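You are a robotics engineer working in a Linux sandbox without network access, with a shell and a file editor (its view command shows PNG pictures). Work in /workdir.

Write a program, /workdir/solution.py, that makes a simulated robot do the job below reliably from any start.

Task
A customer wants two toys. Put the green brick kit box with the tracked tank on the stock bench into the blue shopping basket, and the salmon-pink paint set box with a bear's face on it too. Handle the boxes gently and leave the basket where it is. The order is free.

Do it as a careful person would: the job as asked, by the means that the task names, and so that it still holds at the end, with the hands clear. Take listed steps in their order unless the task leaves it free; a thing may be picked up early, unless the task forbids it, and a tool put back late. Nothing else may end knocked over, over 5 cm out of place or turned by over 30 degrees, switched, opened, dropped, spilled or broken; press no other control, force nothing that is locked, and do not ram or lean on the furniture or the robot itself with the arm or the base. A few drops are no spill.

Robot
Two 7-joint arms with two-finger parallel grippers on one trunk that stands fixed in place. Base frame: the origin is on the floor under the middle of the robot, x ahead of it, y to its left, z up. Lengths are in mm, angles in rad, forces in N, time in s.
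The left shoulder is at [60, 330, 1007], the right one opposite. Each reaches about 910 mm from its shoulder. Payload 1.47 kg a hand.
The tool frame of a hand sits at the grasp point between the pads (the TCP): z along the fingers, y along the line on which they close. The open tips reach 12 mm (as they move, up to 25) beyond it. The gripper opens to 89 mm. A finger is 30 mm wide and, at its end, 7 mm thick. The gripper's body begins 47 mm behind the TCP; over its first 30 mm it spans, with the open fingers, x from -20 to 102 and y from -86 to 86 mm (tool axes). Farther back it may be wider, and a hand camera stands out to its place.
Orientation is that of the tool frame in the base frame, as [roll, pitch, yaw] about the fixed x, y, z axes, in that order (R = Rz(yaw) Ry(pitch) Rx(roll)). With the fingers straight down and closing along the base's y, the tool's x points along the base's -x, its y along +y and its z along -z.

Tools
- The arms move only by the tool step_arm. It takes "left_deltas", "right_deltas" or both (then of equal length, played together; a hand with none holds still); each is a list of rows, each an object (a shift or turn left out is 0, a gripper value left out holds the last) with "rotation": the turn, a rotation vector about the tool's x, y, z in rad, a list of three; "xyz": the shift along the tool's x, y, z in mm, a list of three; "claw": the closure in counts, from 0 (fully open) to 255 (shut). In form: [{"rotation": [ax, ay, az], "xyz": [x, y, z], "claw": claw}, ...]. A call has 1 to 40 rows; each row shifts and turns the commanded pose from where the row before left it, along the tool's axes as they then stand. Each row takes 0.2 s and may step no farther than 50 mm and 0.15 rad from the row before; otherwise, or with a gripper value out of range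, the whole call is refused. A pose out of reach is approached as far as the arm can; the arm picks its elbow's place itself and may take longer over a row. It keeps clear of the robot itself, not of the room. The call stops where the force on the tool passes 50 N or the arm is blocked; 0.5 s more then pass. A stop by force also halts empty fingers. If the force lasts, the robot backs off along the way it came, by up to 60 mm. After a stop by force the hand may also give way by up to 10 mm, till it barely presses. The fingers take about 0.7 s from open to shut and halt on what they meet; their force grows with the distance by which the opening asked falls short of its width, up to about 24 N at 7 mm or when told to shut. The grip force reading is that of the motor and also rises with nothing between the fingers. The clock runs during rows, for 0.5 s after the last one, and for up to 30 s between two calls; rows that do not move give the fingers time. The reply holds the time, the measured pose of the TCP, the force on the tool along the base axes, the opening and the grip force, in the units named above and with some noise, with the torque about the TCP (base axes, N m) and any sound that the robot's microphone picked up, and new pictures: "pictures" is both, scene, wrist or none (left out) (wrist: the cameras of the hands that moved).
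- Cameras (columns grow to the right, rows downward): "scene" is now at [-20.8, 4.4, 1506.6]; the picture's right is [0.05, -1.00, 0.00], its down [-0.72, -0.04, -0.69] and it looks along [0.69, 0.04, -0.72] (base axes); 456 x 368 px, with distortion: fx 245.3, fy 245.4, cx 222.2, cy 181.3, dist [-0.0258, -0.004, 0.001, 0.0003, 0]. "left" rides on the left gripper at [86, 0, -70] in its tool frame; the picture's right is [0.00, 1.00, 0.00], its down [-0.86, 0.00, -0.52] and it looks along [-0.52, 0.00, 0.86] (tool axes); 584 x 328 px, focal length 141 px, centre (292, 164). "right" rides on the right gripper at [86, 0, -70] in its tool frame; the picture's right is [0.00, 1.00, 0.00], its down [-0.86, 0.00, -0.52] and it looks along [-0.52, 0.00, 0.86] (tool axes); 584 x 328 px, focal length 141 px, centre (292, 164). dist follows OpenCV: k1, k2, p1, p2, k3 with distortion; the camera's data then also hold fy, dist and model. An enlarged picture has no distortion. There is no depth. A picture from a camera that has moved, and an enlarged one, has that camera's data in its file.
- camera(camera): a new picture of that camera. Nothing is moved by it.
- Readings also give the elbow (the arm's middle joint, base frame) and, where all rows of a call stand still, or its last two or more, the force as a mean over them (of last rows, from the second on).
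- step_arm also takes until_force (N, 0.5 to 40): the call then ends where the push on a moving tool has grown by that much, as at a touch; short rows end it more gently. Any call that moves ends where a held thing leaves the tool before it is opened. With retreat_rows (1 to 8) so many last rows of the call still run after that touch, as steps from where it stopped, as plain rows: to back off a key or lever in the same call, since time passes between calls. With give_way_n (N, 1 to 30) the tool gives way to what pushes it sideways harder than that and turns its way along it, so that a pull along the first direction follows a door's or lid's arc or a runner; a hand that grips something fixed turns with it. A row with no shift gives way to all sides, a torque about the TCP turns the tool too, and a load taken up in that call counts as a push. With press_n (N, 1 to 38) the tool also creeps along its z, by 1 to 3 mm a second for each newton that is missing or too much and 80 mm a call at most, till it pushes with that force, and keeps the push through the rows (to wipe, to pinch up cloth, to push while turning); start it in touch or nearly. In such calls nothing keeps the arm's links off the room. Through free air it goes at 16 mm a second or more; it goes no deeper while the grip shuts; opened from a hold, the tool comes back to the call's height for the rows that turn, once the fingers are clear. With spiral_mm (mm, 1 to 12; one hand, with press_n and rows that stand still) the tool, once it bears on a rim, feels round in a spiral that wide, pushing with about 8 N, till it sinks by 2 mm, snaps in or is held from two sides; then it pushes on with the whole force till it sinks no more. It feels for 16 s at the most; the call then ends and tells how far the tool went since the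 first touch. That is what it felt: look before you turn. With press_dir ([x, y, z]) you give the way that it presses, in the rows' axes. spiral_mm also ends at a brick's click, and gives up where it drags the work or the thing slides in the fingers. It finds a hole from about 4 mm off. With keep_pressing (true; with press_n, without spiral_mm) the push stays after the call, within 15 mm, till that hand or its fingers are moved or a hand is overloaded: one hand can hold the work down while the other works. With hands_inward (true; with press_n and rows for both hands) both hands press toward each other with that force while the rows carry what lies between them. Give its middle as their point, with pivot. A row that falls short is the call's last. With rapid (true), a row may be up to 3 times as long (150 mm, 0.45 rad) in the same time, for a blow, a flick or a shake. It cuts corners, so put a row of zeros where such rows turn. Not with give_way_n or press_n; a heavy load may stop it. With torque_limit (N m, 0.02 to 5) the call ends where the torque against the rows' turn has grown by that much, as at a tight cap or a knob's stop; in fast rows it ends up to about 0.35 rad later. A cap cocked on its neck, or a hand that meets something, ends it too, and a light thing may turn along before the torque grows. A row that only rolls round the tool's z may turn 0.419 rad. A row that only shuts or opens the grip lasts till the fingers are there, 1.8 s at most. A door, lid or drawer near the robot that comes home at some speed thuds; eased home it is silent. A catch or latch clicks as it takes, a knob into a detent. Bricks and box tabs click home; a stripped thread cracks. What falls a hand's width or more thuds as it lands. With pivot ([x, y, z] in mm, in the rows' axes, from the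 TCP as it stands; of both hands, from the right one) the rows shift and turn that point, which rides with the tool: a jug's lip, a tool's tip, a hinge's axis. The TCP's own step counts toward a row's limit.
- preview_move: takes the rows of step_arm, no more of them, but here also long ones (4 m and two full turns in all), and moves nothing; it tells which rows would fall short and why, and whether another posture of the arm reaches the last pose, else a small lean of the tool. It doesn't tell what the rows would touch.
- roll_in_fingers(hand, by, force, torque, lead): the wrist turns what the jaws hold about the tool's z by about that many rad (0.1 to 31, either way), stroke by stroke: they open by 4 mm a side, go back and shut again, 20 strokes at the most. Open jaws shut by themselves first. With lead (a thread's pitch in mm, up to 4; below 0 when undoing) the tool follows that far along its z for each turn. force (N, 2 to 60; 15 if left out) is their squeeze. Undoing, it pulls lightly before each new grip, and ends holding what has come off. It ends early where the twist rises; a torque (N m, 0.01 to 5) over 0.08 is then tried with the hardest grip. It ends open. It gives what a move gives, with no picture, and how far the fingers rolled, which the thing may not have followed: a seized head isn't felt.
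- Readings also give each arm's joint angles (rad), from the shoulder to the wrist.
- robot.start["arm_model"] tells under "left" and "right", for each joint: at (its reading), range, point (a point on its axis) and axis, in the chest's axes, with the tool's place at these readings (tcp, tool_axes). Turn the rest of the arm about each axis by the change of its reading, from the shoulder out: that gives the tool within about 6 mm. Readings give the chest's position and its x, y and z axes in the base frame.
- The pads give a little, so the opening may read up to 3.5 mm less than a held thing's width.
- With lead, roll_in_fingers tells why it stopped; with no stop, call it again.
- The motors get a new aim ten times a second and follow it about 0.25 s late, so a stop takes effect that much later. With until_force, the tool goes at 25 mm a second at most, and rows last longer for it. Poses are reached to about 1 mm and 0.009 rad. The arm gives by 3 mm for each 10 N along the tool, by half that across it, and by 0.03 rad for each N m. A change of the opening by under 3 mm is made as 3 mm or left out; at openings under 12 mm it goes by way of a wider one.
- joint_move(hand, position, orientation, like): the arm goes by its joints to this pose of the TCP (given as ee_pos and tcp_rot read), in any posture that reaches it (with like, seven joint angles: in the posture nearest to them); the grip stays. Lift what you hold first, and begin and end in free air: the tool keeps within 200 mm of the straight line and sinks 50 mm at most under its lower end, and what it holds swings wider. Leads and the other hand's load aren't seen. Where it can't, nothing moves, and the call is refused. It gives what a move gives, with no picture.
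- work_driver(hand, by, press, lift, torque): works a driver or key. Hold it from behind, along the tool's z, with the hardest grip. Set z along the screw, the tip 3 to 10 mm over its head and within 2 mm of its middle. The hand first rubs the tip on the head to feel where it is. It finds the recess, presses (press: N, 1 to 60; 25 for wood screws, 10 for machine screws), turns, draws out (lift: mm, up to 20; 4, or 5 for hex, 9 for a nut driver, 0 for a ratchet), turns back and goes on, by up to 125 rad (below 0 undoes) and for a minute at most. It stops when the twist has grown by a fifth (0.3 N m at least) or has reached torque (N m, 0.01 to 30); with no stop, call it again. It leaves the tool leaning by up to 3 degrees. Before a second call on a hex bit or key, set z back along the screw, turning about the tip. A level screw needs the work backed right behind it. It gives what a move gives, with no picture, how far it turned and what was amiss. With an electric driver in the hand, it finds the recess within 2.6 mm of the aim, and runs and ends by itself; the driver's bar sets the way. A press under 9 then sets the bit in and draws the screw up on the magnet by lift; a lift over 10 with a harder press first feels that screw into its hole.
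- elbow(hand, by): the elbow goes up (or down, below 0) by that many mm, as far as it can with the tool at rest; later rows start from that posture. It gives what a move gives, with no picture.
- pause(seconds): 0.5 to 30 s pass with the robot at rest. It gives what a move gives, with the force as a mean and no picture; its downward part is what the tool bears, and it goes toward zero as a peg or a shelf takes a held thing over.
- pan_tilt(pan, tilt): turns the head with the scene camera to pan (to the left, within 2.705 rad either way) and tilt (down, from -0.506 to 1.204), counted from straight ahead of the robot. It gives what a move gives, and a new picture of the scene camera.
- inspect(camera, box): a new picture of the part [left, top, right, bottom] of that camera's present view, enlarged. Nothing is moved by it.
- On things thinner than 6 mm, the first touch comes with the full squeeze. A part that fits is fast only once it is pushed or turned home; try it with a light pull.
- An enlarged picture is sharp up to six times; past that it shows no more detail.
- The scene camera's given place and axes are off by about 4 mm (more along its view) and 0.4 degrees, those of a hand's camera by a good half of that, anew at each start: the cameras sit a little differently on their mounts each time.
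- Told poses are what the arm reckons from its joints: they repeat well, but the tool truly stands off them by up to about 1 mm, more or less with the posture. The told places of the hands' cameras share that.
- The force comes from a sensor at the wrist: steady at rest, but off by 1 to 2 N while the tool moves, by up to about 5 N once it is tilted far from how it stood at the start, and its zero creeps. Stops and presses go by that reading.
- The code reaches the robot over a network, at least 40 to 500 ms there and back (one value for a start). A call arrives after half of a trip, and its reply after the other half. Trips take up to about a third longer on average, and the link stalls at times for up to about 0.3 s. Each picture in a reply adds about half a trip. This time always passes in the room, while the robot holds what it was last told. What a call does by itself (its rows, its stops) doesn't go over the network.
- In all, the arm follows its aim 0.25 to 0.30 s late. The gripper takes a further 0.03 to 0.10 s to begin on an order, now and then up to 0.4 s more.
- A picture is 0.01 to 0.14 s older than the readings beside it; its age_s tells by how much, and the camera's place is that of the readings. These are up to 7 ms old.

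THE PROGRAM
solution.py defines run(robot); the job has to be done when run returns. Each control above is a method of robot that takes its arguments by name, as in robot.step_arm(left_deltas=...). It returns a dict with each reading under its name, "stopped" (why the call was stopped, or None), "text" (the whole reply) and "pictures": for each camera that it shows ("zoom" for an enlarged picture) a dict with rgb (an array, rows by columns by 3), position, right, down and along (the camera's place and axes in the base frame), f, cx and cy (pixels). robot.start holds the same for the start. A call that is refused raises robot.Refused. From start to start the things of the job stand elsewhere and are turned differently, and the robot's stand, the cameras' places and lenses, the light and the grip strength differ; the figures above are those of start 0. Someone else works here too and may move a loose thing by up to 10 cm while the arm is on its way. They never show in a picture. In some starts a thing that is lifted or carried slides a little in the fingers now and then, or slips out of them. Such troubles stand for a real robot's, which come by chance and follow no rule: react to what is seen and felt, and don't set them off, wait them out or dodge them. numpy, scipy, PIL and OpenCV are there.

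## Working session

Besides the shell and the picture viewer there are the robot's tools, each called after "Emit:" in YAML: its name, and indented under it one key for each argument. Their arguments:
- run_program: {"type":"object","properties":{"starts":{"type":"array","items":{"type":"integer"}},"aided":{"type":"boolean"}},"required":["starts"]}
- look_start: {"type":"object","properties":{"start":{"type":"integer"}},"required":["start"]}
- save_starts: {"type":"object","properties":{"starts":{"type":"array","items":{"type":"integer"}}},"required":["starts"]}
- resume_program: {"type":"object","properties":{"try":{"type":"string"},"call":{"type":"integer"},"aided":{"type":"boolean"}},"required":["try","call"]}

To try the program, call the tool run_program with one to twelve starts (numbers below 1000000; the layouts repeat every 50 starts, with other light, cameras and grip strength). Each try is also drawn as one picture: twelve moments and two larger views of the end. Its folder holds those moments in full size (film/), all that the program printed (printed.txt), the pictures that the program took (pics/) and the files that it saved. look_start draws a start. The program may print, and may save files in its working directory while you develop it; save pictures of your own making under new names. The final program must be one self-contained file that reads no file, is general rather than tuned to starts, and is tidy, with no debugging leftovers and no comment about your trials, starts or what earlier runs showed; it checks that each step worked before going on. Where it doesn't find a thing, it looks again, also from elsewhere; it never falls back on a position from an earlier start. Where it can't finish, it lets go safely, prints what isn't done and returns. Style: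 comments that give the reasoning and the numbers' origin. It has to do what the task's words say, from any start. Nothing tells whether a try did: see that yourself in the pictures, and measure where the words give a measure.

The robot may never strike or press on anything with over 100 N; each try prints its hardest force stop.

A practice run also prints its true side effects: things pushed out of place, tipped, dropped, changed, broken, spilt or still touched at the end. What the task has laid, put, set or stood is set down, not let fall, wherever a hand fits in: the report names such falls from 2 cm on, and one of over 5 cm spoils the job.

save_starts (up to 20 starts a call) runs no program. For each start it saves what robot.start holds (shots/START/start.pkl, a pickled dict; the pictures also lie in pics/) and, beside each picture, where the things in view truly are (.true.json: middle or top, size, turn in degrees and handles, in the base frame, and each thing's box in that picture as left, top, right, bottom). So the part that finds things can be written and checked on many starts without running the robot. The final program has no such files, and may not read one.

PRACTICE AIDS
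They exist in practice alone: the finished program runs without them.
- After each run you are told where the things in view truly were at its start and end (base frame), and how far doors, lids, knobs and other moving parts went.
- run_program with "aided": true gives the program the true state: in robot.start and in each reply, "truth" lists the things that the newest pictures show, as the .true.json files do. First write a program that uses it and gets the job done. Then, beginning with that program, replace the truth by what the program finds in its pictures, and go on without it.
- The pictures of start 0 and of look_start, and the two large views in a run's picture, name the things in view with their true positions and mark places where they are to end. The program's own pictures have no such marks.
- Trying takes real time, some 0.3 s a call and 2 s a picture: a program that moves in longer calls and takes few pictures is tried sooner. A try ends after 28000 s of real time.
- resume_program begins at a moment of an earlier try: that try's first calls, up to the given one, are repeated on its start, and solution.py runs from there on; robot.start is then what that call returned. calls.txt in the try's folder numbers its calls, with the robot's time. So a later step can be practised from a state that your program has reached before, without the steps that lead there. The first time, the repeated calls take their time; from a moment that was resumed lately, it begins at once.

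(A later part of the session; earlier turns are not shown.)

View /tmp/m0.png

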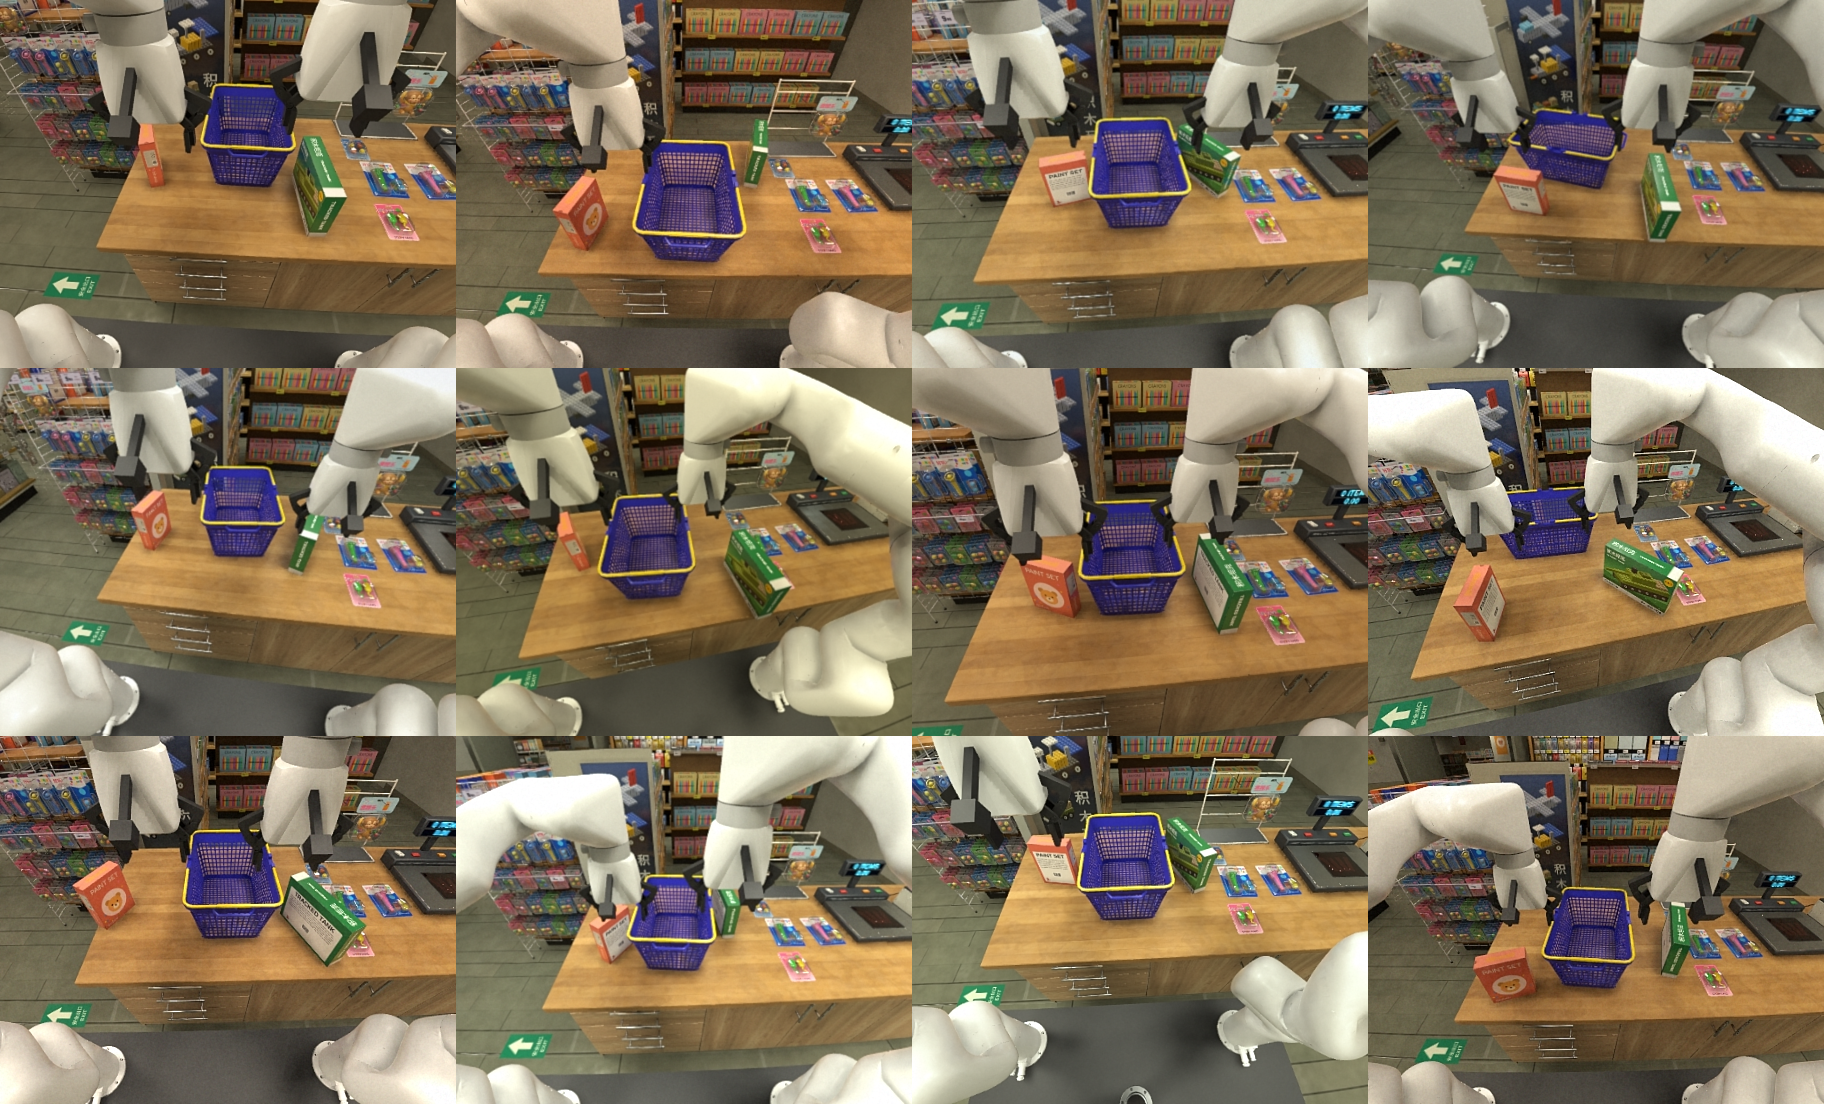

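View /tmp/m1.png

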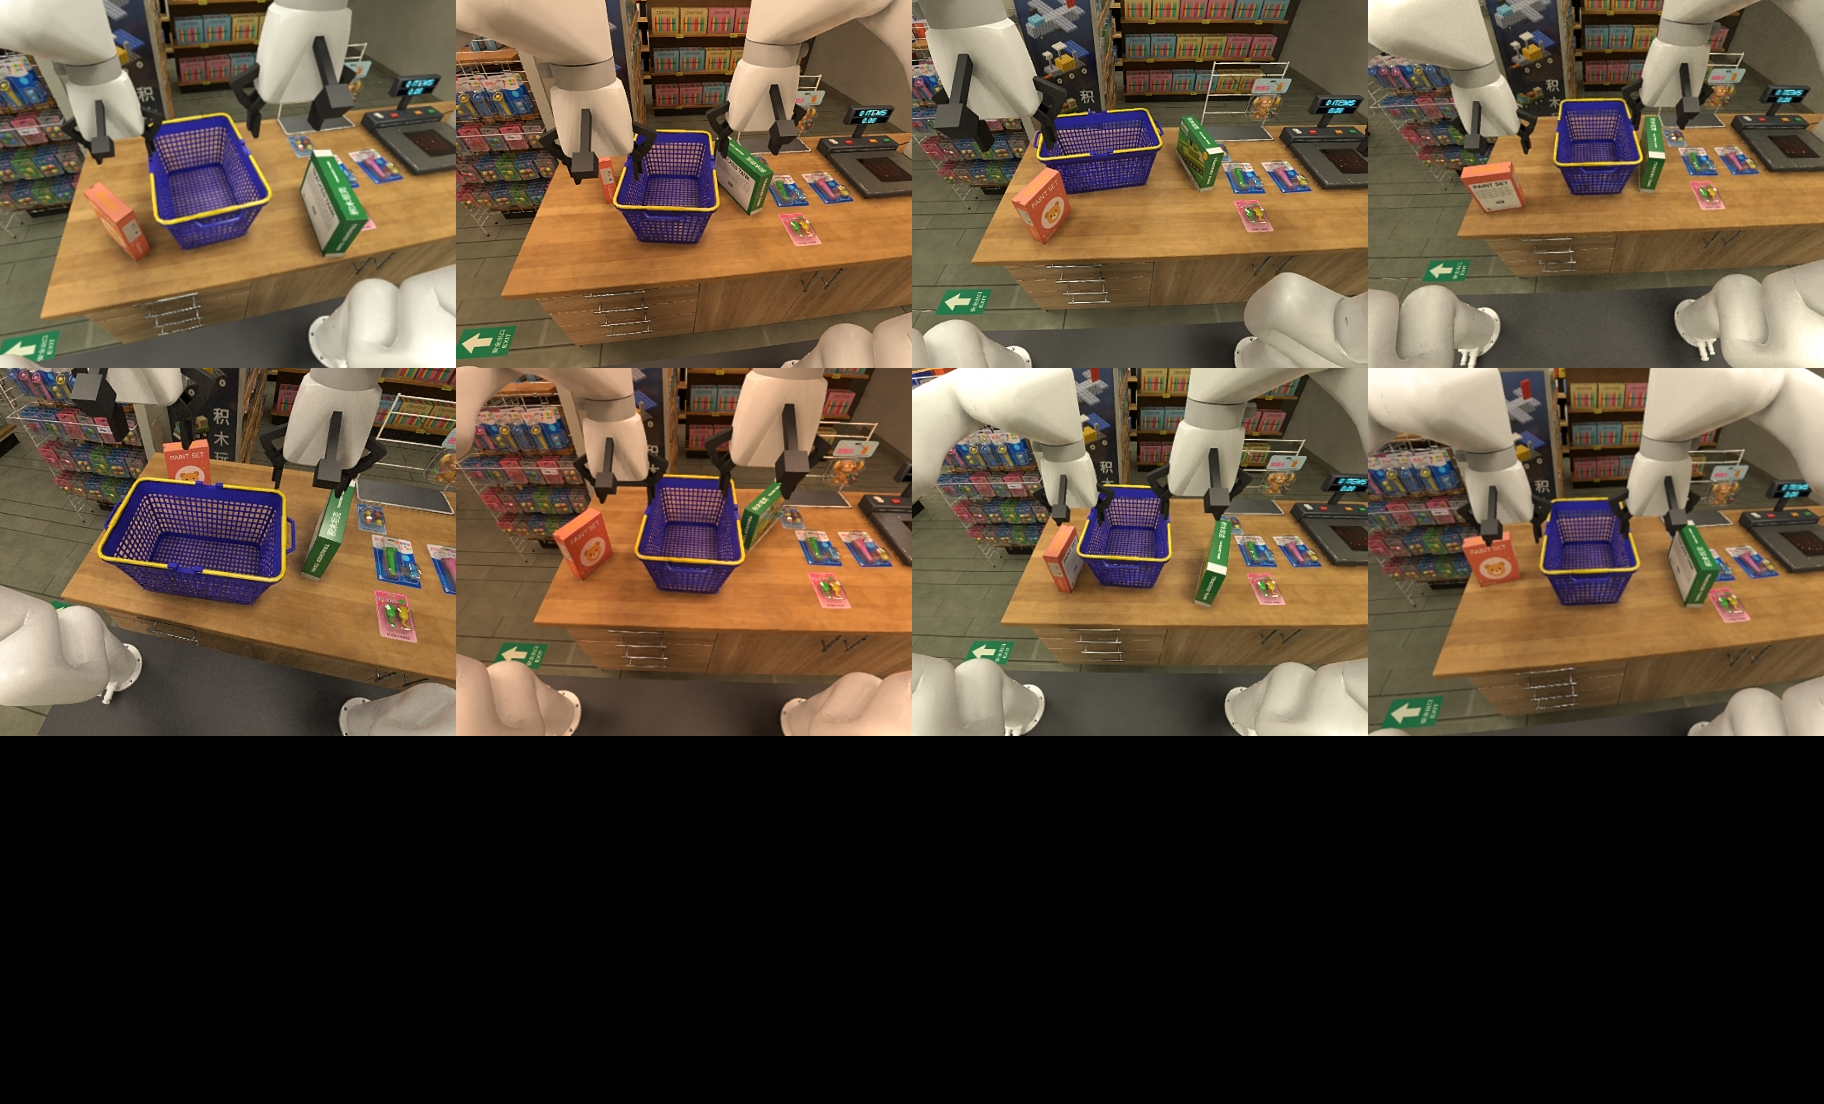

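```bash
mkdir -p /workdir/dev; cd /workdir; cat > dev/base.py <<'EOF'
import numpy as np, cv2, pickle
from scipy.spatial.transform import Rotation as Rot

def pose_of(r, hand):
    return np.array(r[hand+'_ee_pos'], float), Rot.from_euler('xyz', r[hand+'_tcp_rot']).as_matrix()

def rows_to(p0, R0, p1, R1, step=40., turn=0.12, n=None):
    rv = Rot.from_matrix(R0.T @ R1).as_rotvec()
    if n is None:
        n = max(1, int(np.ceil(max(np.linalg.norm(p1-p0)/step, np.linalg.norm(rv)/turn))))
    rows=[]; R=R0
    for i in range(n):
        rows.append({'xyz': (R.T@(p1-p0)/n).tolist(), 'rotation': (rv/n).tolist()})
        R = R @ Rot.from_rotvec(rv/n).as_matrix()
    return rows

def tool(yaw, tilt):
    # camera side (tool x) toward yaw, fingers leaning toward yaw by tilt
    u=np.array([np.cos(yaw),np.sin(yaw),0]); up=np.array([0,0,1.])
    z=np.sin(tilt)*u-np.cos(tilt)*up; x=np.cos(tilt)*u+np.sin(tilt)*up
    return np.column_stack([x,np.cross(z,x),z])

class B:
    def __init__(s, robot):
        s.robot=robot; s.r=robot.start
    def go(s, hand, p, R=None, step=40., turn=0.12, **kw):
        p0,R0=pose_of(s.r,hand)
        rows=rows_to(p0,R0,np.array(p,float),R0 if R is None else R,step,turn)
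        while rows:
            s.r=s.robot.step_arm(**{hand+'_deltas':rows[:40]},**kw); rows=rows[40:]
            if s.r['stopped']: print('STOP',s.r['stopped']); break
        return s.r
    def claw(s,hand,c,n=1):
        s.r=s.robot.step_arm(**{hand+'_deltas':[{'claw':c}]*n}); return s.r
    def show(s,hand,tag=''):
        r=s.r
        print(tag, 't',r['clock'],'p',r[hand+'_ee_pos'],'F',r[hand+'_wrist_force'],'T',r[hand+'_ft_torque'],'w',r[hand+'_grip_width'],'ff',r[hand+'_finger_force'],'q',r[hand+'_joint angles'])
EOF
cat dev/base.py > solution.py; cat >> solution.py <<'EOF'

def run(robot):
    b=B(robot)
    tr={t['name']:t for t in robot.start['truth']['things']} if isinstance(robot.start['truth'],dict) else {t['name']:t for t in robot.start['truth']}
    print(robot.start['truth'])
    r=robot.inspect(camera='scene',box=[150,110,320,280]); print(r['text']); print({k:(v.shape if k=='rgb' else v) for k,v in r['pictures']['zoom'].items()}); print(r.keys())
    for hand,sg in(('left',1),('right',-1)):
        R=tool(0,0.5)
        try:
            b.r=robot.joint_move(hand=hand,position=[400,sg*400,1280],orientation=Rot.from_matrix(R).as_euler('xyz').tolist(),like=[0,0,0,1.3,0,1.0,0])
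            print(b.r['text'])
        except robot.Refused as e: print('ref',e)
    r=robot.camera(camera='scene'); print(r['text']); print(r.keys())
    r=robot.inspect(camera='scene',box=[150,110,320,280])
    p0,R0=pose_of(b.r,'right')
    r=robot.preview_move(right_deltas=rows_to(p0,R0,np.array([900,-100,1250.]),R0,step=100)); print(r)
    r=robot.preview_move(right_deltas=rows_to(p0,R0,np.array([600,-100,1250.]),R0,step=100)); print(r)
    # look into the basket
    c=tr['shopping basket']['centre']
    b.go('right',[c[0]-30,c[1],1150],tool(0,0.54),pictures='both'); print(b.r['text'])
    r=robot.inspect(camera='right',box=[172,44,412,284]);print({k:(v.shape if k=='rgb' else v) for k,v in r['pictures']['zoom'].items()})
    r=robot.inspect(camera='scene',box=[150,80,320,250])
    b.go('right',[400,-400,1280],tool(0,0.5))
    t=tr['craft kit box']; c=t['centre']; yaw=np.radians((t['yaw']+90)%180-90)
    R=tool(yaw,0)
    b.go('left',[c[0],c[1],1100],R,pictures='both'); b.show('left')
    b.go('left',[c[0],c[1],980],R,until_force=8,pictures='both'); b.show('left')
    b.r=robot.pause(seconds=0.5); b.show('left','empty')
    b.claw('left',255); b.show('left','shut')
    b.go('left',[c[0],c[1],1010],R,step=10); b.show('left')
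    b.r=robot.pause(seconds=0.5); b.show('left','lifted')
    r=robot.inspect(camera='scene',box=[50,100,200,250])
    b.go('left',[c[0],c[1],975],R,until_force=4,pictures='both'); print(b.r['text'])
    b.claw('left',0)
    b.go('left',[c[0],c[1],1100],R)
    t=tr['brick kit box']; c=t['centre']; yaw=np.radians((t['yaw']+90)%180-90)
    R=tool(yaw,0.7)
    b.go('right',[c[0],c[1],1100],R,pictures='both'); b.show('right')
    b.go('right',[c[0],c[1],985],R,until_force=8,pictures='both'); b.show('right')
    b.r=robot.pause(seconds=0.5); b.show('right','empty')
    b.claw('right',255); b.show('right','shut')
    b.go('right',[c[0],c[1],1015],R,step=10); b.show('right')
    b.r=robot.pause(seconds=0.5); b.show('right','lifted')
    r=robot.camera(camera='scene')
    b.go('right',[c[0],c[1],980],R,until_force=4,pictures='both'); print(b.r['text'])
    b.claw('right',0)
    b.go('right',[c[0],c[1],1100],R)
EOF
```

```text
(no output)
```

Emit:
run_program:
  starts: [1]
  aided: true

```text
start 1: the program ran to its end; ended at 56 s after 31 calls; force stops 0; side effects: none; picture: runs/002_start1/film.png
truly, at the start (base frame, mm): brick kit box middle [843.0, -351.0, 900.0], turned 164.0 degrees; shopping basket middle [526.0, -27.0, 908.0], turned 178.0 degrees; craft kit box middle [464.0, 338.0, 905.0], turned -14.0 degrees; right basket handle middle [360.0, -20.0, 1021.0], turned to -0.0 degrees (shut 0.0, open 97.0); sticky hand toy middle [455.0, -520.0, 814.0], turned -90.0 degrees
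truly, at the end (base frame, mm): brick kit box middle [843.0, -352.0, 900.0], turned 164.0 degrees; shopping basket middle [526.0, -27.0, 908.0], turned 178.0 degrees; craft kit box middle [464.0, 337.0, 905.0], turned -14.0 degrees; bouncy ball pack middle [853.0, -504.0, 814.0], turned -93.0 degrees; left basket handle middle [692.0, -34.0, 1021.0], turned to -0.0 degrees (shut 0.0, open 97.0); right basket handle middle [360.0, -20.0, 1021.0], turned to -0.0 degrees (shut 0.0, open 97.0); blow pipe toy middle [665.0, -559.0, 823.0], turned -92.0 degrees; counter stand middle [1016.0, -650.0, 982.0], turned -90.0 degrees; monkey toy pack middle [998.0, -740.0, 1007.0], turned -90.0 degrees
truly, parts that move: right basket handle turns from 0 (shut) to 97 (open) degrees: -0 at the start, -0 to -0 on the way, -0 at the end; left basket handle turns from 0 (shut) to 97 (open) degrees: -0 at the start, -0 to -0 on the way, -0 at the end; top bench drawer unit drawer slides from 0 (shut) to 475 (open) mm: 0 at the start, 0 to 0 on the way, 0 at the end
ce: 0.0
right_joint angles: [-0.305, -0.639, -0.002, 1.871, 0.148, 1.431, -0.291]
right_elbow: [-66.9, -290.0, 1273.1]
left joints allow a turn about the tool's z of: [2.793, -3.491]
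chest position: [-0.0, 0.1, 1007.0]
chest axes: [[1.0, 0.0, 0.0], [0.0, 1.0, 0.0], [0.0, 0.0, 1.0]]
head pan, tilt: [0.019, 0.75]
stopped in row 1 (left hand): the force on the tool changed by as much as was asked; the commanded pose now lies on the row's line, as far along as the tool got
 t 37.8 p [842.3, -352.6, 1100.5] F [0.0, 0.1, -0.2] T [-0.03, -0.03, -0.01] w 88.9 ff 0.1 q [-0.099, 0.668, 0.192, 1.016, -0.421, 0.82, 0.48]
 t 44.0 p [843.6, -351.1, 985.2] F [0.0, 0.0, -0.2] T [-0.02, -0.03, -0.01] w 88.9 ff 0.0 q [-0.105, 0.702, 0.152, 1.279, -0.539, 0.539, 0.635]
empty t 45.3 p [844.0, -349.9, 985.1] F [0.0, 0.0, -0.1] T [-0.01, -0.01, 0.0] w 88.9 ff 0.0 q [-0.103, 0.702, 0.152, 1.279, -0.539, 0.538, 0.635]
shut t 47.1 p [843.9, -350.0, 985.2] F [0.9, 0.0, 0.0] T [-0.04, -0.55, -0.01] w 59.2 ff 26.4 q [-0.105, 0.7, 0.152, 1.279, -0.539, 0.538, 0.634]
 t 48.4 p [843.4, -350.8, 1015.2] F [-0.2, 0.2, -4.0] T [-0.04, -0.04, -0.01] w 59.2 ff 26.9 q [-0.117, 0.679, 0.178, 1.234, -0.501, 0.604, 0.588]
lifted t 49.6 p [843.4, -351.0, 1014.5] F [-0.1, 0.0, -4.3] T [-0.02, -0.04, -0.01] w 59.2 ff 26.8 q [-0.117, 0.679, 0.176, 1.236, -0.503, 0.602, 0.59]
STOP stopped in row 1 (right hand): the force on the tool changed by as much as was asked; the commanded pose now lies on the row's line, as far along as the tool got
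clock: 52.1
left_ee_pos: [463.4, 338.0, 1100.2]
left_tcp_rot: [3.14, -0.003, -0.244]
left_wrist_force: [-0.1, -0.2, -0.4]
left_ft_torque: [0.02, -0.02, -0.01]
left_grip_width: 88.9
left_finger_force: 0.0
left_joint angles: [-0.22, -0.255, 0.169, 1.922, 0.045, 1.468, -0.305]
left_elbow: [38.8, 315.9, 1303.9]
right_ee_pos: [843.1, -351.6, 985.6]
right_tcp_rot: [-3.138, -0.702, -0.283]
right_wrist_force: [-0.2, 0.2, -3.0]
right_ft_torque: [-0.07, -0.13, -0.01]
right_grip_width: 59.2
right_finger_force: 27.2
right_joint angles: [-0.106, 0.695, 0.15, 1.288, -0.525, 0.529, 0.627]
right_elbow: [287.0, -346.9, 1198.9]
right joints allow a turn about the tool's z of: [3.142, -3.84]
chest position: [0.1, 0.1, 1007.0]
chest axes: [[1.0, 0.0, -0.0001], [0.0, 1.0, 0.0], [0.0001, 0.0, 1.0]]
head pan, tilt: [0.019, 0.75]
stopped in row 1 (right hand): the force on the tool changed by as much as was asked; the commanded pose now lies on the row's line, as far along as the tool got
```

```bash
cd /workdir; ls runs/002_start1 runs/002_start1/pics runs/002_start1/film; cat runs/002_start1/printed.txt | cut -c1-900 | grep -v -E "^(left|right)_(tcp|wrist|ft|grip|finger|elbow)|^chest|^head"; cat runs/002_start1/calls.txt
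```

```text
runs/002_start1:
calls.txt
film
film.png
pics
printed.txt
solution.py

runs/002_start1/film:
00_0s.png
01_8s.png
02_8s.png
03_17s.png
04_22s.png
05_28s.png
06_31s.png
07_38s.png
08_44s.png
09_50s.png
10_52s.png
11_56s.png

runs/002_start1/pics:
000_left.json
000_left.png
000_right.json
000_right.png
000_scene.json
000_scene.png
001_zoom.json
001_zoom.png
005_scene.json
005_scene.png
006_zoom.json
006_zoom.png
009_right.json
009_right.png
009_scene.json
009_scene.png
010_zoom.json
010_zoom.png
011_zoom.json
011_zoom.png
013_left.json
013_left.png
013_scene.json
013_scene.png
014_left.json
014_left.png
014_scene.json
014_scene.png
020_zoom.json
020_zoom.png
021_left.json
021_left.png
021_scene.json
021_scene.png
024_right.json
024_right.png
024_scene.json
024_scene.png
025_right.json
025_right.png
025_scene.json
025_scene.png
031_scene.json
031_scene.png
032_right.json
032_right.png
032_scene.json
032_scene.png
[{'name': 'brick kit box', 'centre': [843.0, -351.0, 900.0], 'size': [280.0, 60.0, 200.0], 'yaw': 164.0, 'tilt': 0, 'foot_top_z': [800.0, 1000.0]}, {'name': 'shopping basket', 'centre': [526.0, -27.0, 908.0], 'size': [506.0, 310.0, 216.0], 'yaw': 178.0, 'tilt': 0, 'foot_top_z': [800.0, 1016.0], 'handles': [[743.0, -36.0, 1009.0], [309.0, -18.0, 1009.0], [532.0, 120.0, 1009.0]]}, {'name': 'craft kit box', 'centre': [464.0, 338.0, 905.0], 'size': [160.0, 53.0, 210.0], 'yaw': -14.0, 'tilt': 0, 'foot_top_z': [800.0, 1010.0]}, {'name': 'right basket handle', 'centre': [360.0, -20.0, 1021.0], 'handles': [[307.0, -18.0, 1021.0]], 'moves': 'turns', 'axis': [0.04, 1.0, 0.0], 'pivot': [496.0, -26.0, 1021.0], 'now': -0.0, 'shut_open': [0.0, 97.0]}, {'name': 'sticky hand toy', 'centre': [455.0, -520.0, 814.0], 'size': [100.0, 27.0, 150.0], 'yaw': -90.0, 'tilt': 90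, 'foot_top_z': [800.0, 827.0]}]
2.17 times; it has an f, cx and cy of its own
{'position': array([ -18.2,    1.7, 1511. ]), 'right': array([ 0.0198, -0.9998,  0.    ]), 'down': array([-0.6822, -0.0135, -0.731 ]), 'along': array([ 0.7309,  0.0145, -0.6824]), 'f': 481.2, 'cx': 199.6, 'cy': 156.1, 'age_s': 0.056, 'rgb': (373, 456, 3)}
dict_keys(['stopped', 'text', '2.17 times; it has an f, cx and cy of its own', 'truth', 'pictures'])
clock: 3.6
left_ee_pos: [400.0, 400.1, 1279.9]
left_joint angles: [-0.335, -0.639, 0.017, 1.869, 0.164, 1.433, -0.3]
right_ee_pos: [345.2, -610.6, 1207.2]
right_joint angles: [-0.438, -0.164, -0.288, 1.51, -0.049, 1.789, 2.405]
clock: 7.5
left_ee_pos: [400.2, 399.9, 1279.9]
left_joint angles: [-0.335, -0.639, 0.017, 1.868, 0.164, 1.433, -0.302]
right_ee_pos: [400.3, -400.2, 1280.0]
right_joint angles: [-0.332, -0.634, 0.014, 1.862, 0.162, 1.438, -0.3]
taken
dict_keys(['stopped', 'text', 'taken', 'truth', 'pictures'])
{'stopped': None, 'text': 'right hand would fall short: row 4, 5, 6 (row 4: the arm is stretched; short by 23.0 mm and 0.0 rad; no clear posture reaches the last pose from here)', 'right hand would fall short': 'row 4, 5, 6 (row 4: the arm is stretched; short by 23.0 mm and 0.0 rad; no clear posture reaches the last pose from here)', 'truth': [{'name': 'brick kit box', 'centre': [843.0, -351.0, 900.0], 'size': [280.0, 60.0, 200.0], 'yaw': 164.0, 'tilt': 0, 'foot_top_z': [800.0, 1000.0]}, {'name': 'shopping basket', 'centre': [526.0, -27.0, 908.0], 'size': [506.0, 310.0, 216.0], 'yaw': 178.0, 'tilt': 0, 'foot_top_z': [800.0, 1016.0], 'handles': [[743.0, -36.0, 1009.0], [309.0, -18.0, 1009.0], [532.0, 120.0, 1009.0]]}, {'name': 'craft kit box', 'centre': [464.0, 338.0, 905.0], 'size': [160.0, 53.0, 210.0], 'yaw': -14.0, 'tilt': 0, 'foot_top_z':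 [800.0, 1010.0]}], 'pictures': {}}
{'stopped': None, 'text': 'every row is in reach', 'every row is in reach': '', 'truth': [{'name': 'brick kit box', 'centre': [843.0, -351.0, 900.0], 'size': [280.0, 60.0, 200.0], 'yaw': 164.0, 'tilt': 0, 'foot_top_z': [800.0, 1000.0]}, {'name': 'shopping basket', 'centre': [526.0, -27.0, 908.0], 'size': [506.0, 310.0, 216.0], 'yaw': 178.0, 'tilt': 0, 'foot_top_z': [800.0, 1016.0], 'handles': [[743.0, -36.0, 1009.0], [309.0, -18.0, 1009.0], [532.0, 120.0, 1009.0]]}, {'name': 'craft kit box', 'centre': [464.0, 338.0, 905.0], 'size': [160.0, 53.0, 210.0], 'yaw': -14.0, 'tilt': 0, 'foot_top_z': [800.0, 1010.0]}], 'pictures': {}}
clock: 11.4
left_ee_pos: [400.2, 399.8, 1280.0]
left_joint angles: [-0.335, -0.639, 0.017, 1.869, 0.164, 1.431, -0.302]
right_ee_pos: [496.2, -26.3, 1149.6]
right_joint angles: [-0.548, -0.358, 1.087, 1.85, 0.026, 0.998, 0.576]
right joints allow a turn about the tool's z of: [3.142, -3.84]
{'position': array([ 533.2,  -26.2, 1253.5]), 'right': array([ 0.0013, -1.    ,  0.005 ]), 'down': array([-1.0e+00, -1.3e-03,  4.0e-04]), 'along': array([-4.e-04, -5.e-03, -1.e+00]), 'f': 192.8, 'cx': 292.0, 'cy': 164.0, 'age_s': 0.056, 'rgb': (328, 584, 3)}
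 t 16.9 p [462.9, 338.0, 1100.1] F [-0.2, 0.4, -0.1] T [-0.07, -0.04, 0.0] w 88.9 ff 0.0 q [-0.246, -0.253, 0.194, 1.918, 0.045, 1.473, -0.309]
 t 22.5 p [464.1, 338.3, 979.6] F [-0.3, 0.1, 0.0] T [-0.01, -0.04, 0.01] w 88.9 ff 0.1 q [-0.23, -0.23, 0.195, 2.243, 0.047, 1.126, -0.305]
empty t 23.8 p [464.1, 338.4, 979.8] F [-0.3, 0.0, 0.2] T [-0.01, -0.05, 0.0] w 88.9 ff 0.0 q [-0.23, -0.23, 0.195, 2.243, 0.047, 1.126, -0.305]
shut t 25.6 p [464.0, 338.6, 980.0] F [-0.2, 0.7, 0.1] T [0.21, 0.0, -0.03] w 52.4 ff 26.2 q [-0.23, -0.23, 0.195, 2.241, 0.049, 1.127, -0.307]
 t 27.0 p [463.5, 337.7, 1009.9] F [-0.3, 0.4, -2.4] T [-0.05, -0.05, 0.0] w 52.4 ff 26.6 q [-0.229, -0.25, 0.188, 2.173, 0.052, 1.216, -0.307]
lifted t 28.2 p [463.5, 337.7, 1009.8] F [-0.4, 0.3, -2.7] T [-0.03, -0.05, 0.0] w 52.4 ff 27.2 q [-0.229, -0.25, 0.188, 2.173, 0.051, 1.216, -0.307]
STOP stopped in row 1 (left hand): the force on the tool changed by as much as was asked; the commanded pose now lies on the row's line, as far along as the tool got
clock: 30.8
left_ee_pos: [464.6, 337.9, 979.9]
left_joint angles: [-0.225, -0.227, 0.19, 2.238, 0.049, 1.129, -0.305]
right_ee_pos: [399.2, -401.2, 1278.3]
right_joint angles: [-0.305, -0.639, -0.002, 1.871, 0.148, 1.431, -0.291]
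left joints allow a turn about the tool's z of: [2.793, -3.491]
stopped in row 1 (left hand): the force on the tool changed by as much as was asked; the commanded pose now lies on the row's line, as far along as the tool got
 t 37.8 p [842.3, -352.6, 1100.5] F [0.0, 0.1, -0.2] T [-0.03, -0.03, -0.01] w 88.9 ff 0.1 q [-0.099, 0.668, 0.192, 1.016, -0.421, 0.82, 0.48]
 t 44.0 p [843.6, -351.1, 985.2] F [0.0, 0.0, -0.2] T [-0.02, -0.03, -0.01] w 88.9 ff 0.0 q [-0.105, 0.702, 0.152, 1.279, -0.539, 0.539, 0.635]
empty t 45.3 p [844.0, -349.9, 985.1] F [0.0, 0.0, -0.1] T [-0.01, -0.01, 0.0] w 88.9 ff 0.0 q [-0.103, 0.702, 0.152, 1.279, -0.539, 0.538, 0.635]
shut t 47.1 p [843.9, -350.0, 985.2] F [0.9, 0.0, 0.0] T [-0.04, -0.55, -0.01] w 59.2 ff 26.4 q [-0.105, 0.7, 0.152, 1.279, -0.539, 0.538, 0.634]
 t 48.4 p [843.4, -350.8, 1015.2] F [-0.2, 0.2, -4.0] T [-0.04, -0.04, -0.01] w 59.2 ff 26.9 q [-0.117, 0.679, 0.178, 1.234, -0.501, 0.604, 0.588]
lifted t 49.6 p [843.4, -351.0, 1014.5] F [-0.1, 0.0, -4.3] T [-0.02, -0.04, -0.01] w 59.2 ff 26.8 q [-0.117, 0.679, 0.176, 1.236, -0.503, 0.602, 0.59]
STOP stopped in row 1 (right hand): the force on the tool changed by as much as was asked; the commanded pose now lies on the row's line, as far along as the tool got
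clock: 52.1
left_ee_pos: [463.4, 338.0, 1100.2]
left_joint angles: [-0.22, -0.255, 0.169, 1.922, 0.045, 1.468, -0.305]
right_ee_pos: [843.1, -351.6, 985.6]
right_joint angles: [-0.106, 0.695, 0.15, 1.288, -0.525, 0.529, 0.627]
right joints allow a turn about the tool's z of: [3.142, -3.84]
stopped in row 1 (right hand): the force on the tool changed by as much as was asked; the commanded pose now lies on the row's line, as far along as the tool got
1 0.1 s inspect
2 3.6 s joint_move
3 7.5 s joint_move
4 7.7 s camera
5 8.0 s inspect
6 8.2 s preview_move
7 8.4 s preview_move
8 11.4 s step_arm
9 11.7 s inspect
10 11.9 s inspect
11 14.9 s step_arm
12 16.9 s step_arm
13 22.5 s step_arm
14 23.8 s pause
15 25.6 s step_arm
16 27.0 s step_arm
17 28.2 s pause
18 28.4 s inspect
19 30.8 s step_arm
20 32.2 s step_arm
21 33.7 s step_arm
22 37.8 s step_arm
23 44.0 s step_arm
24 45.3 s pause
25 47.1 s step_arm
26 48.4 s step_arm
27 49.6 s pause
28 49.7 s camera
29 52.1 s step_arm
30 53.5 s step_arm
31 55.6 s step_arm
```

View /workdir/runs/002_start1/film.png

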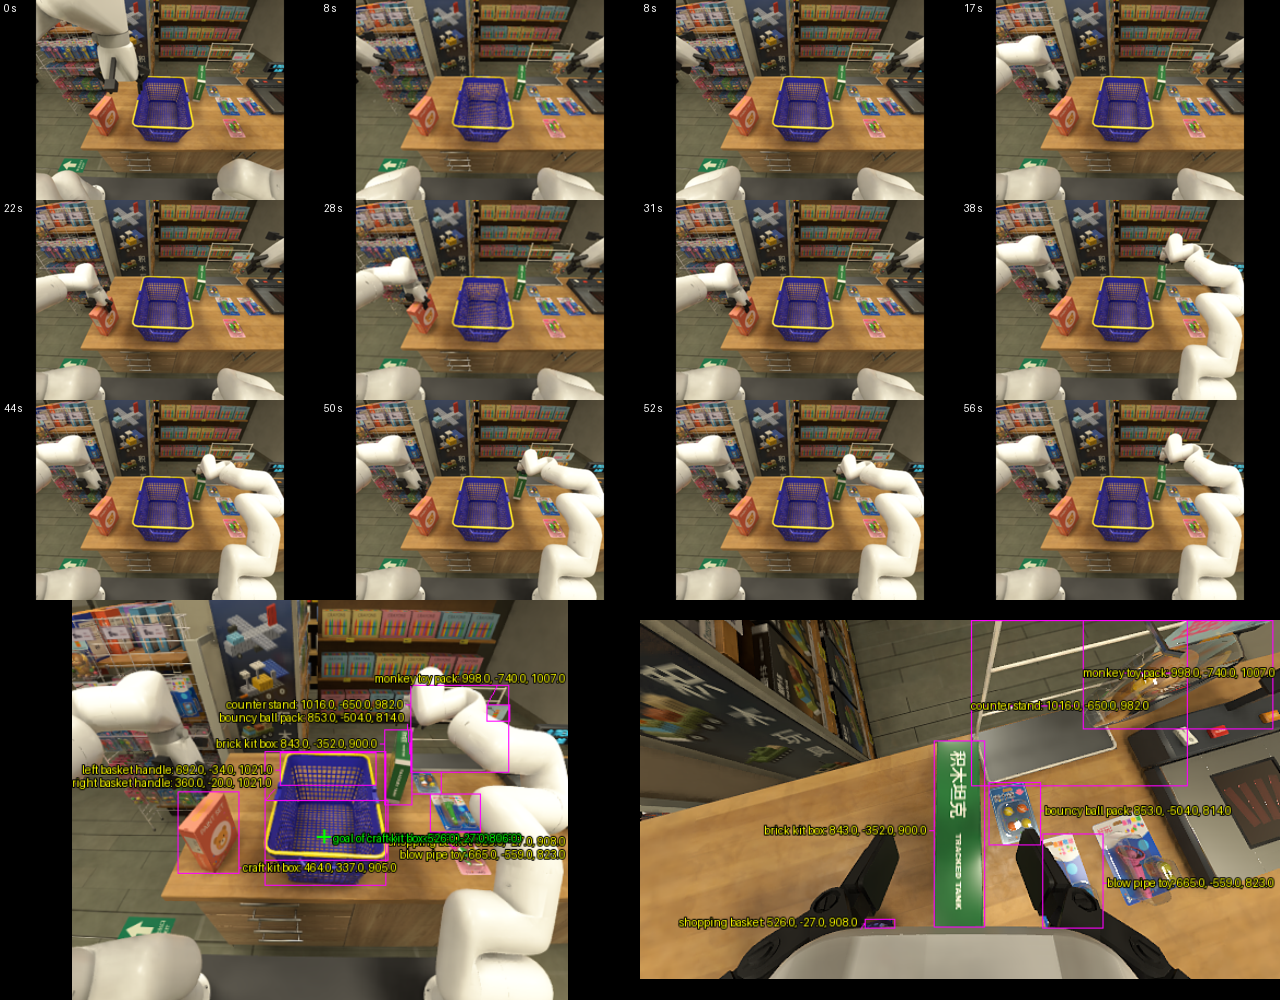

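```bash
cd /workdir; cat > dev/mont.py <<'EOF'
import sys
from PIL import Image, ImageDraw
def mont(files,out,cols=3,scale=1.0,labels=True):
    ims=[Image.open(f).convert('RGB') for f in files]
    ims=[i.resize((int(i.width*scale),int(i.height*scale)),Image.LANCZOS) for i in ims]
    W=max(i.width for i in ims);H=max(i.height for i in ims)
    m=Image.new('RGB',(W*cols,H*((len(ims)+cols-1)//cols)))
    for k,(i,f) in enumerate(zip(ims,files)):
        m.paste(i,((k%cols)*W,(k//cols)*H))
        if labels: ImageDraw.Draw(m).text(((k%cols)*W+3,(k//cols)*H+3),'/'.join(f.split('/')[-3::2]),fill=(255,255,0))
    m.save(out)
if __name__=='__main__':
    mont(sys.argv[4:],sys.argv[1],int(sys.argv[2]),float(sys.argv[3]))
EOF
P=runs/002_start1/pics; python3 dev/mont.py /tmp/a.png 3 1.1 $P/005_scene.png $P/006_zoom.png $P/009_right.png $P/010_zoom.png $P/011_zoom.png $P/013_left.png $P/014_left.png $P/020_zoom.png $P/021_left.png $P/024_right.png $P/025_right.png $P/032_right.png
```

```text
(no output)
```

View /tmp/a.png

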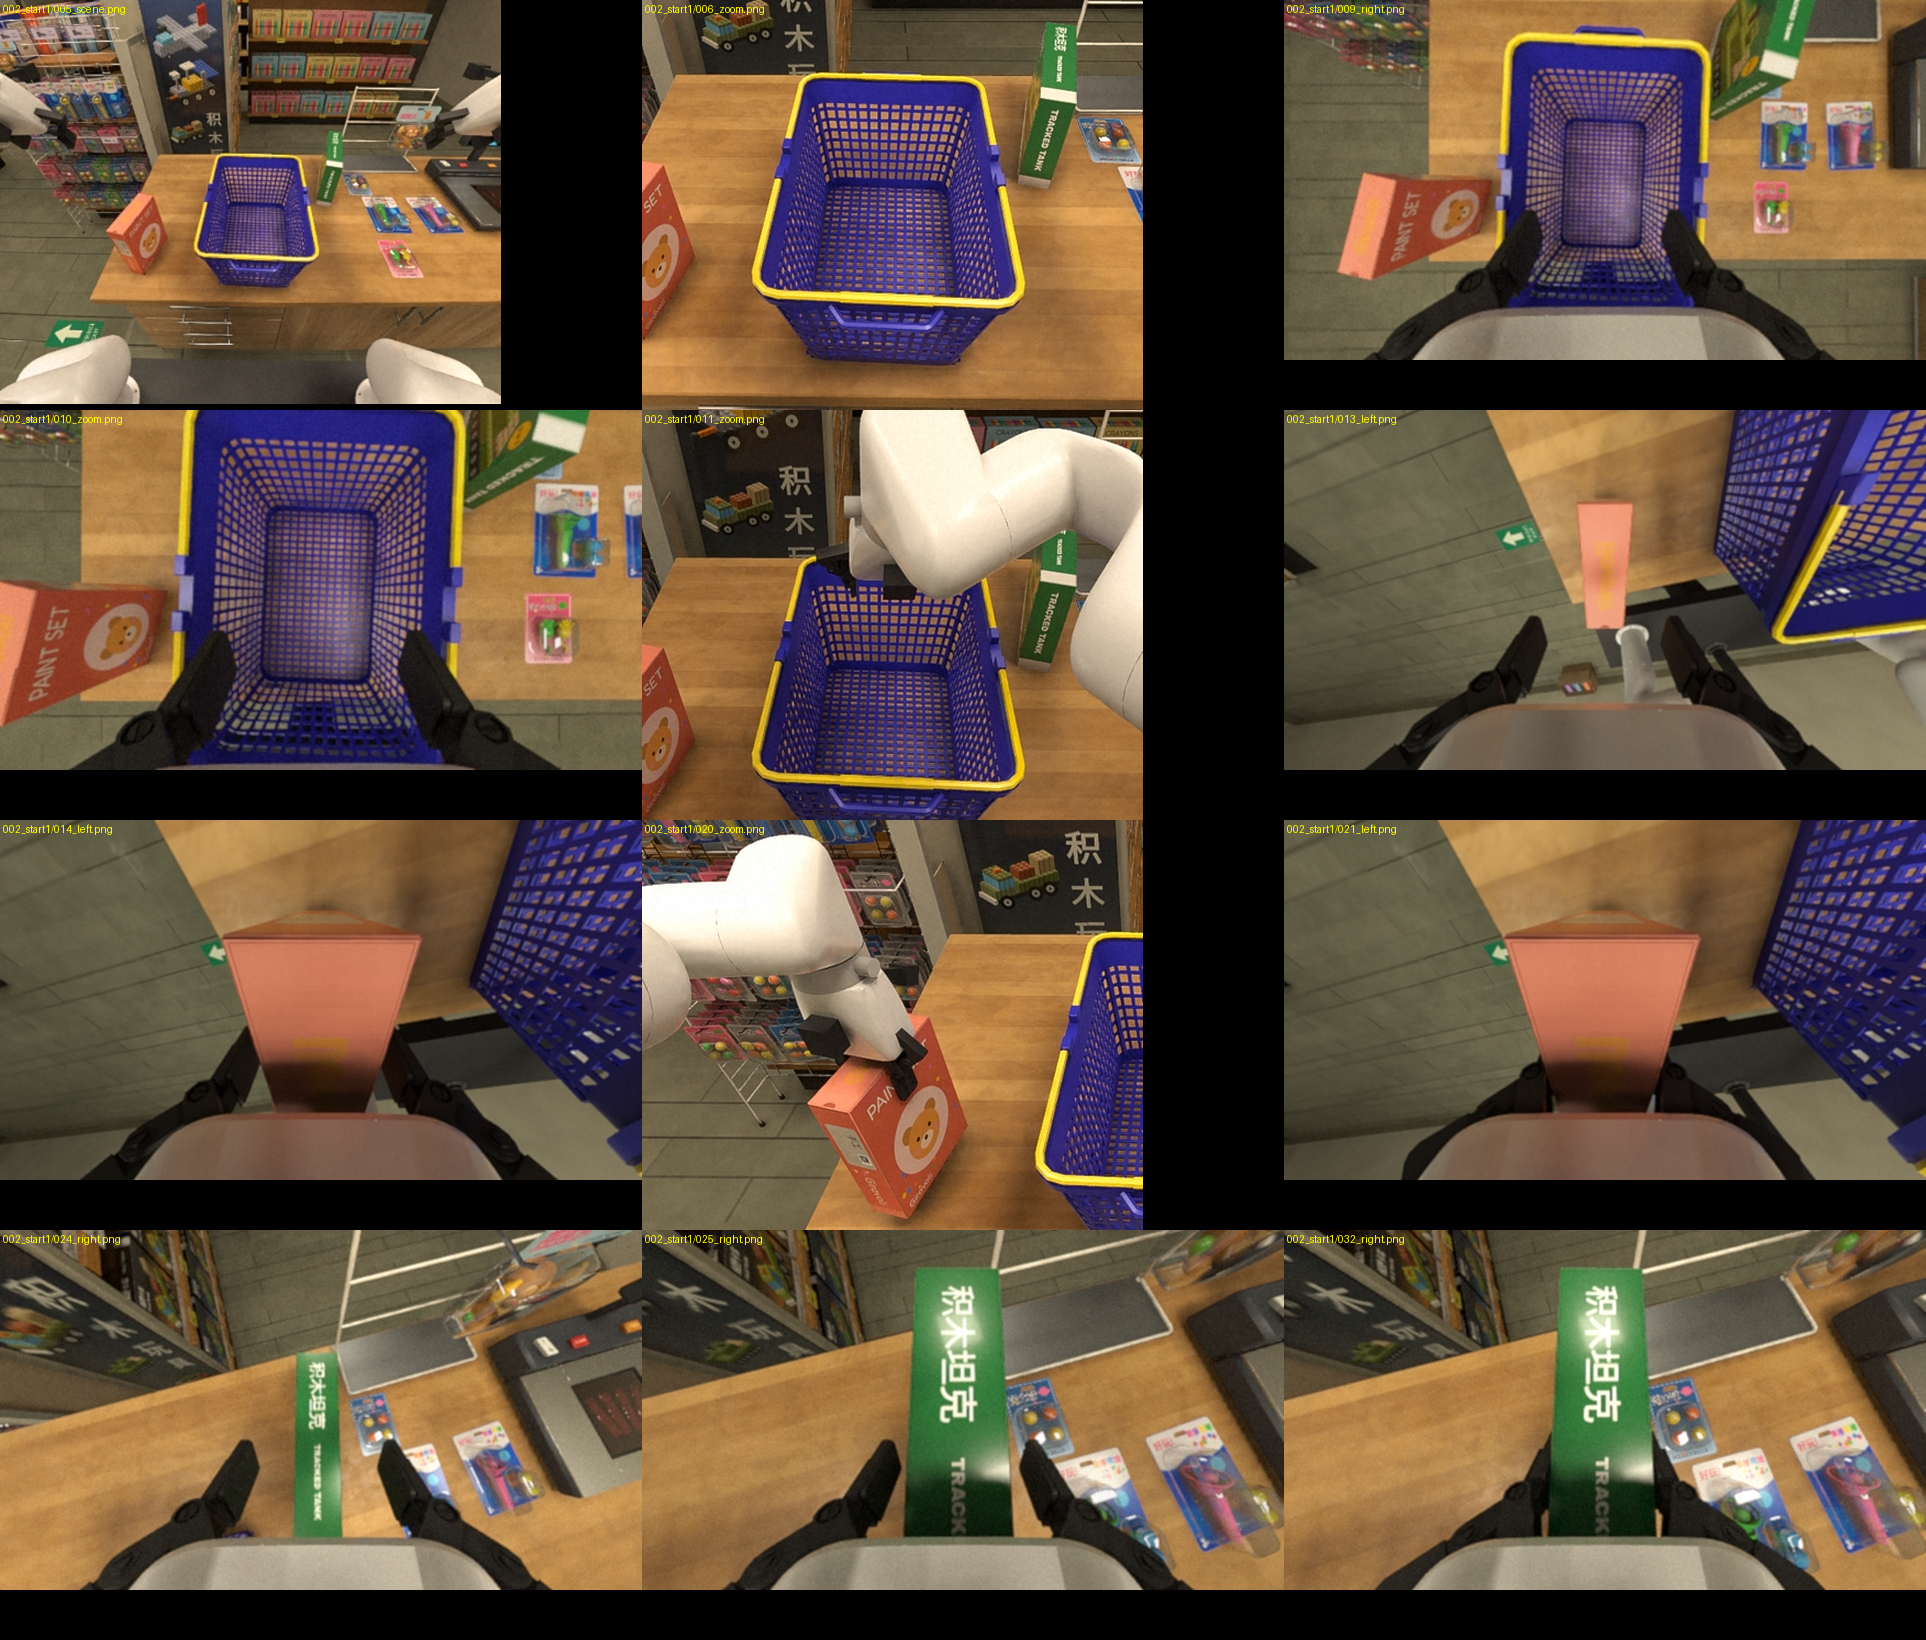

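```bash
cd /workdir; cat > dev/rect.py <<'EOF'
import numpy as np, json, cv2
def load(path):
    d=json.load(open(path+'.json')); d={k:(np.array(v) if isinstance(v,list) else v) for k,v in d.items()}
    d['rgb']=cv2.imread(path+'.png')[:,:,::-1].copy(); return d
def proj(c,P):
    d=P-c['position']; z=d@c['along']; x=d@c['right']/z; y=d@c['down']/z
    if 'dist' in c:
        k1,k2,p1,p2,k3=c['dist']; r2=x*x+y*y; g=1+k1*r2+k2*r2**2+k3*r2**3
        x,y=x*g+2*p1*x*y+p2*(r2+2*x*x), y*g+p1*(r2+2*y*y)+2*p2*x*y
    return np.stack([c['cx']+c['f']*x,c['cy']+c.get('fy',c['f'])*y],-1)
def rect(c,cx,cy,yaw,z,L=280,W=200,s=2):
    u,v=np.meshgrid(np.arange(-L*s,L*s)/s,np.arange(-W*s,W*s)/s)
    P=np.stack([cx+u*np.cos(yaw)-v*np.sin(yaw),cy+u*np.sin(yaw)+v*np.cos(yaw),0*u+z],-1)
    p=proj(c,P).astype(np.float32)-0.5
    im=cv2.remap(c['rgb'],p[...,0],p[...,1],cv2.INTER_CUBIC)
    for k in range(-L//50*50,L,50): cv2.line(im,((k+L)*s,0),((k+L)*s,2*W*s),(255,255,255),1); cv2.putText(im,str(k),((k+L)*s,12),0,.4,(255,255,255))
    for k in range(-W//50*50,W,50): cv2.line(im,(0,(k+W)*s),(2*L*s,(k+W)*s),(255,255,255),1); cv2.putText(im,str(k),(0,(k+W)*s),0,.4,(255,255,255))
    return im
EOF
python3 -c "
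import sys; sys.path.insert(0,'dev')
from rect import *
a=load('runs/002_start1/pics/010_zoom'); b=load('runs/002_start1/pics/009_right'); c=load('runs/002_start1/pics/006_zoom')
y=np.radians(-2.3)
ims=[rect(a,526,-27,y,806,s=2,L=230,W=180),rect(b,526,-27,y,1021,s=2,L=260,W=180)],[rect(c,526,-27,y,806,s=2,L=230,W=180),rect(c,526,-27,y,1021,s=2,L=260,W=180)]
cv2.imwrite('/tmp/a.png',np.vstack([np.hstack(i) for i in ims])[:,:,::-1])
"
```

```text
(no output)
```

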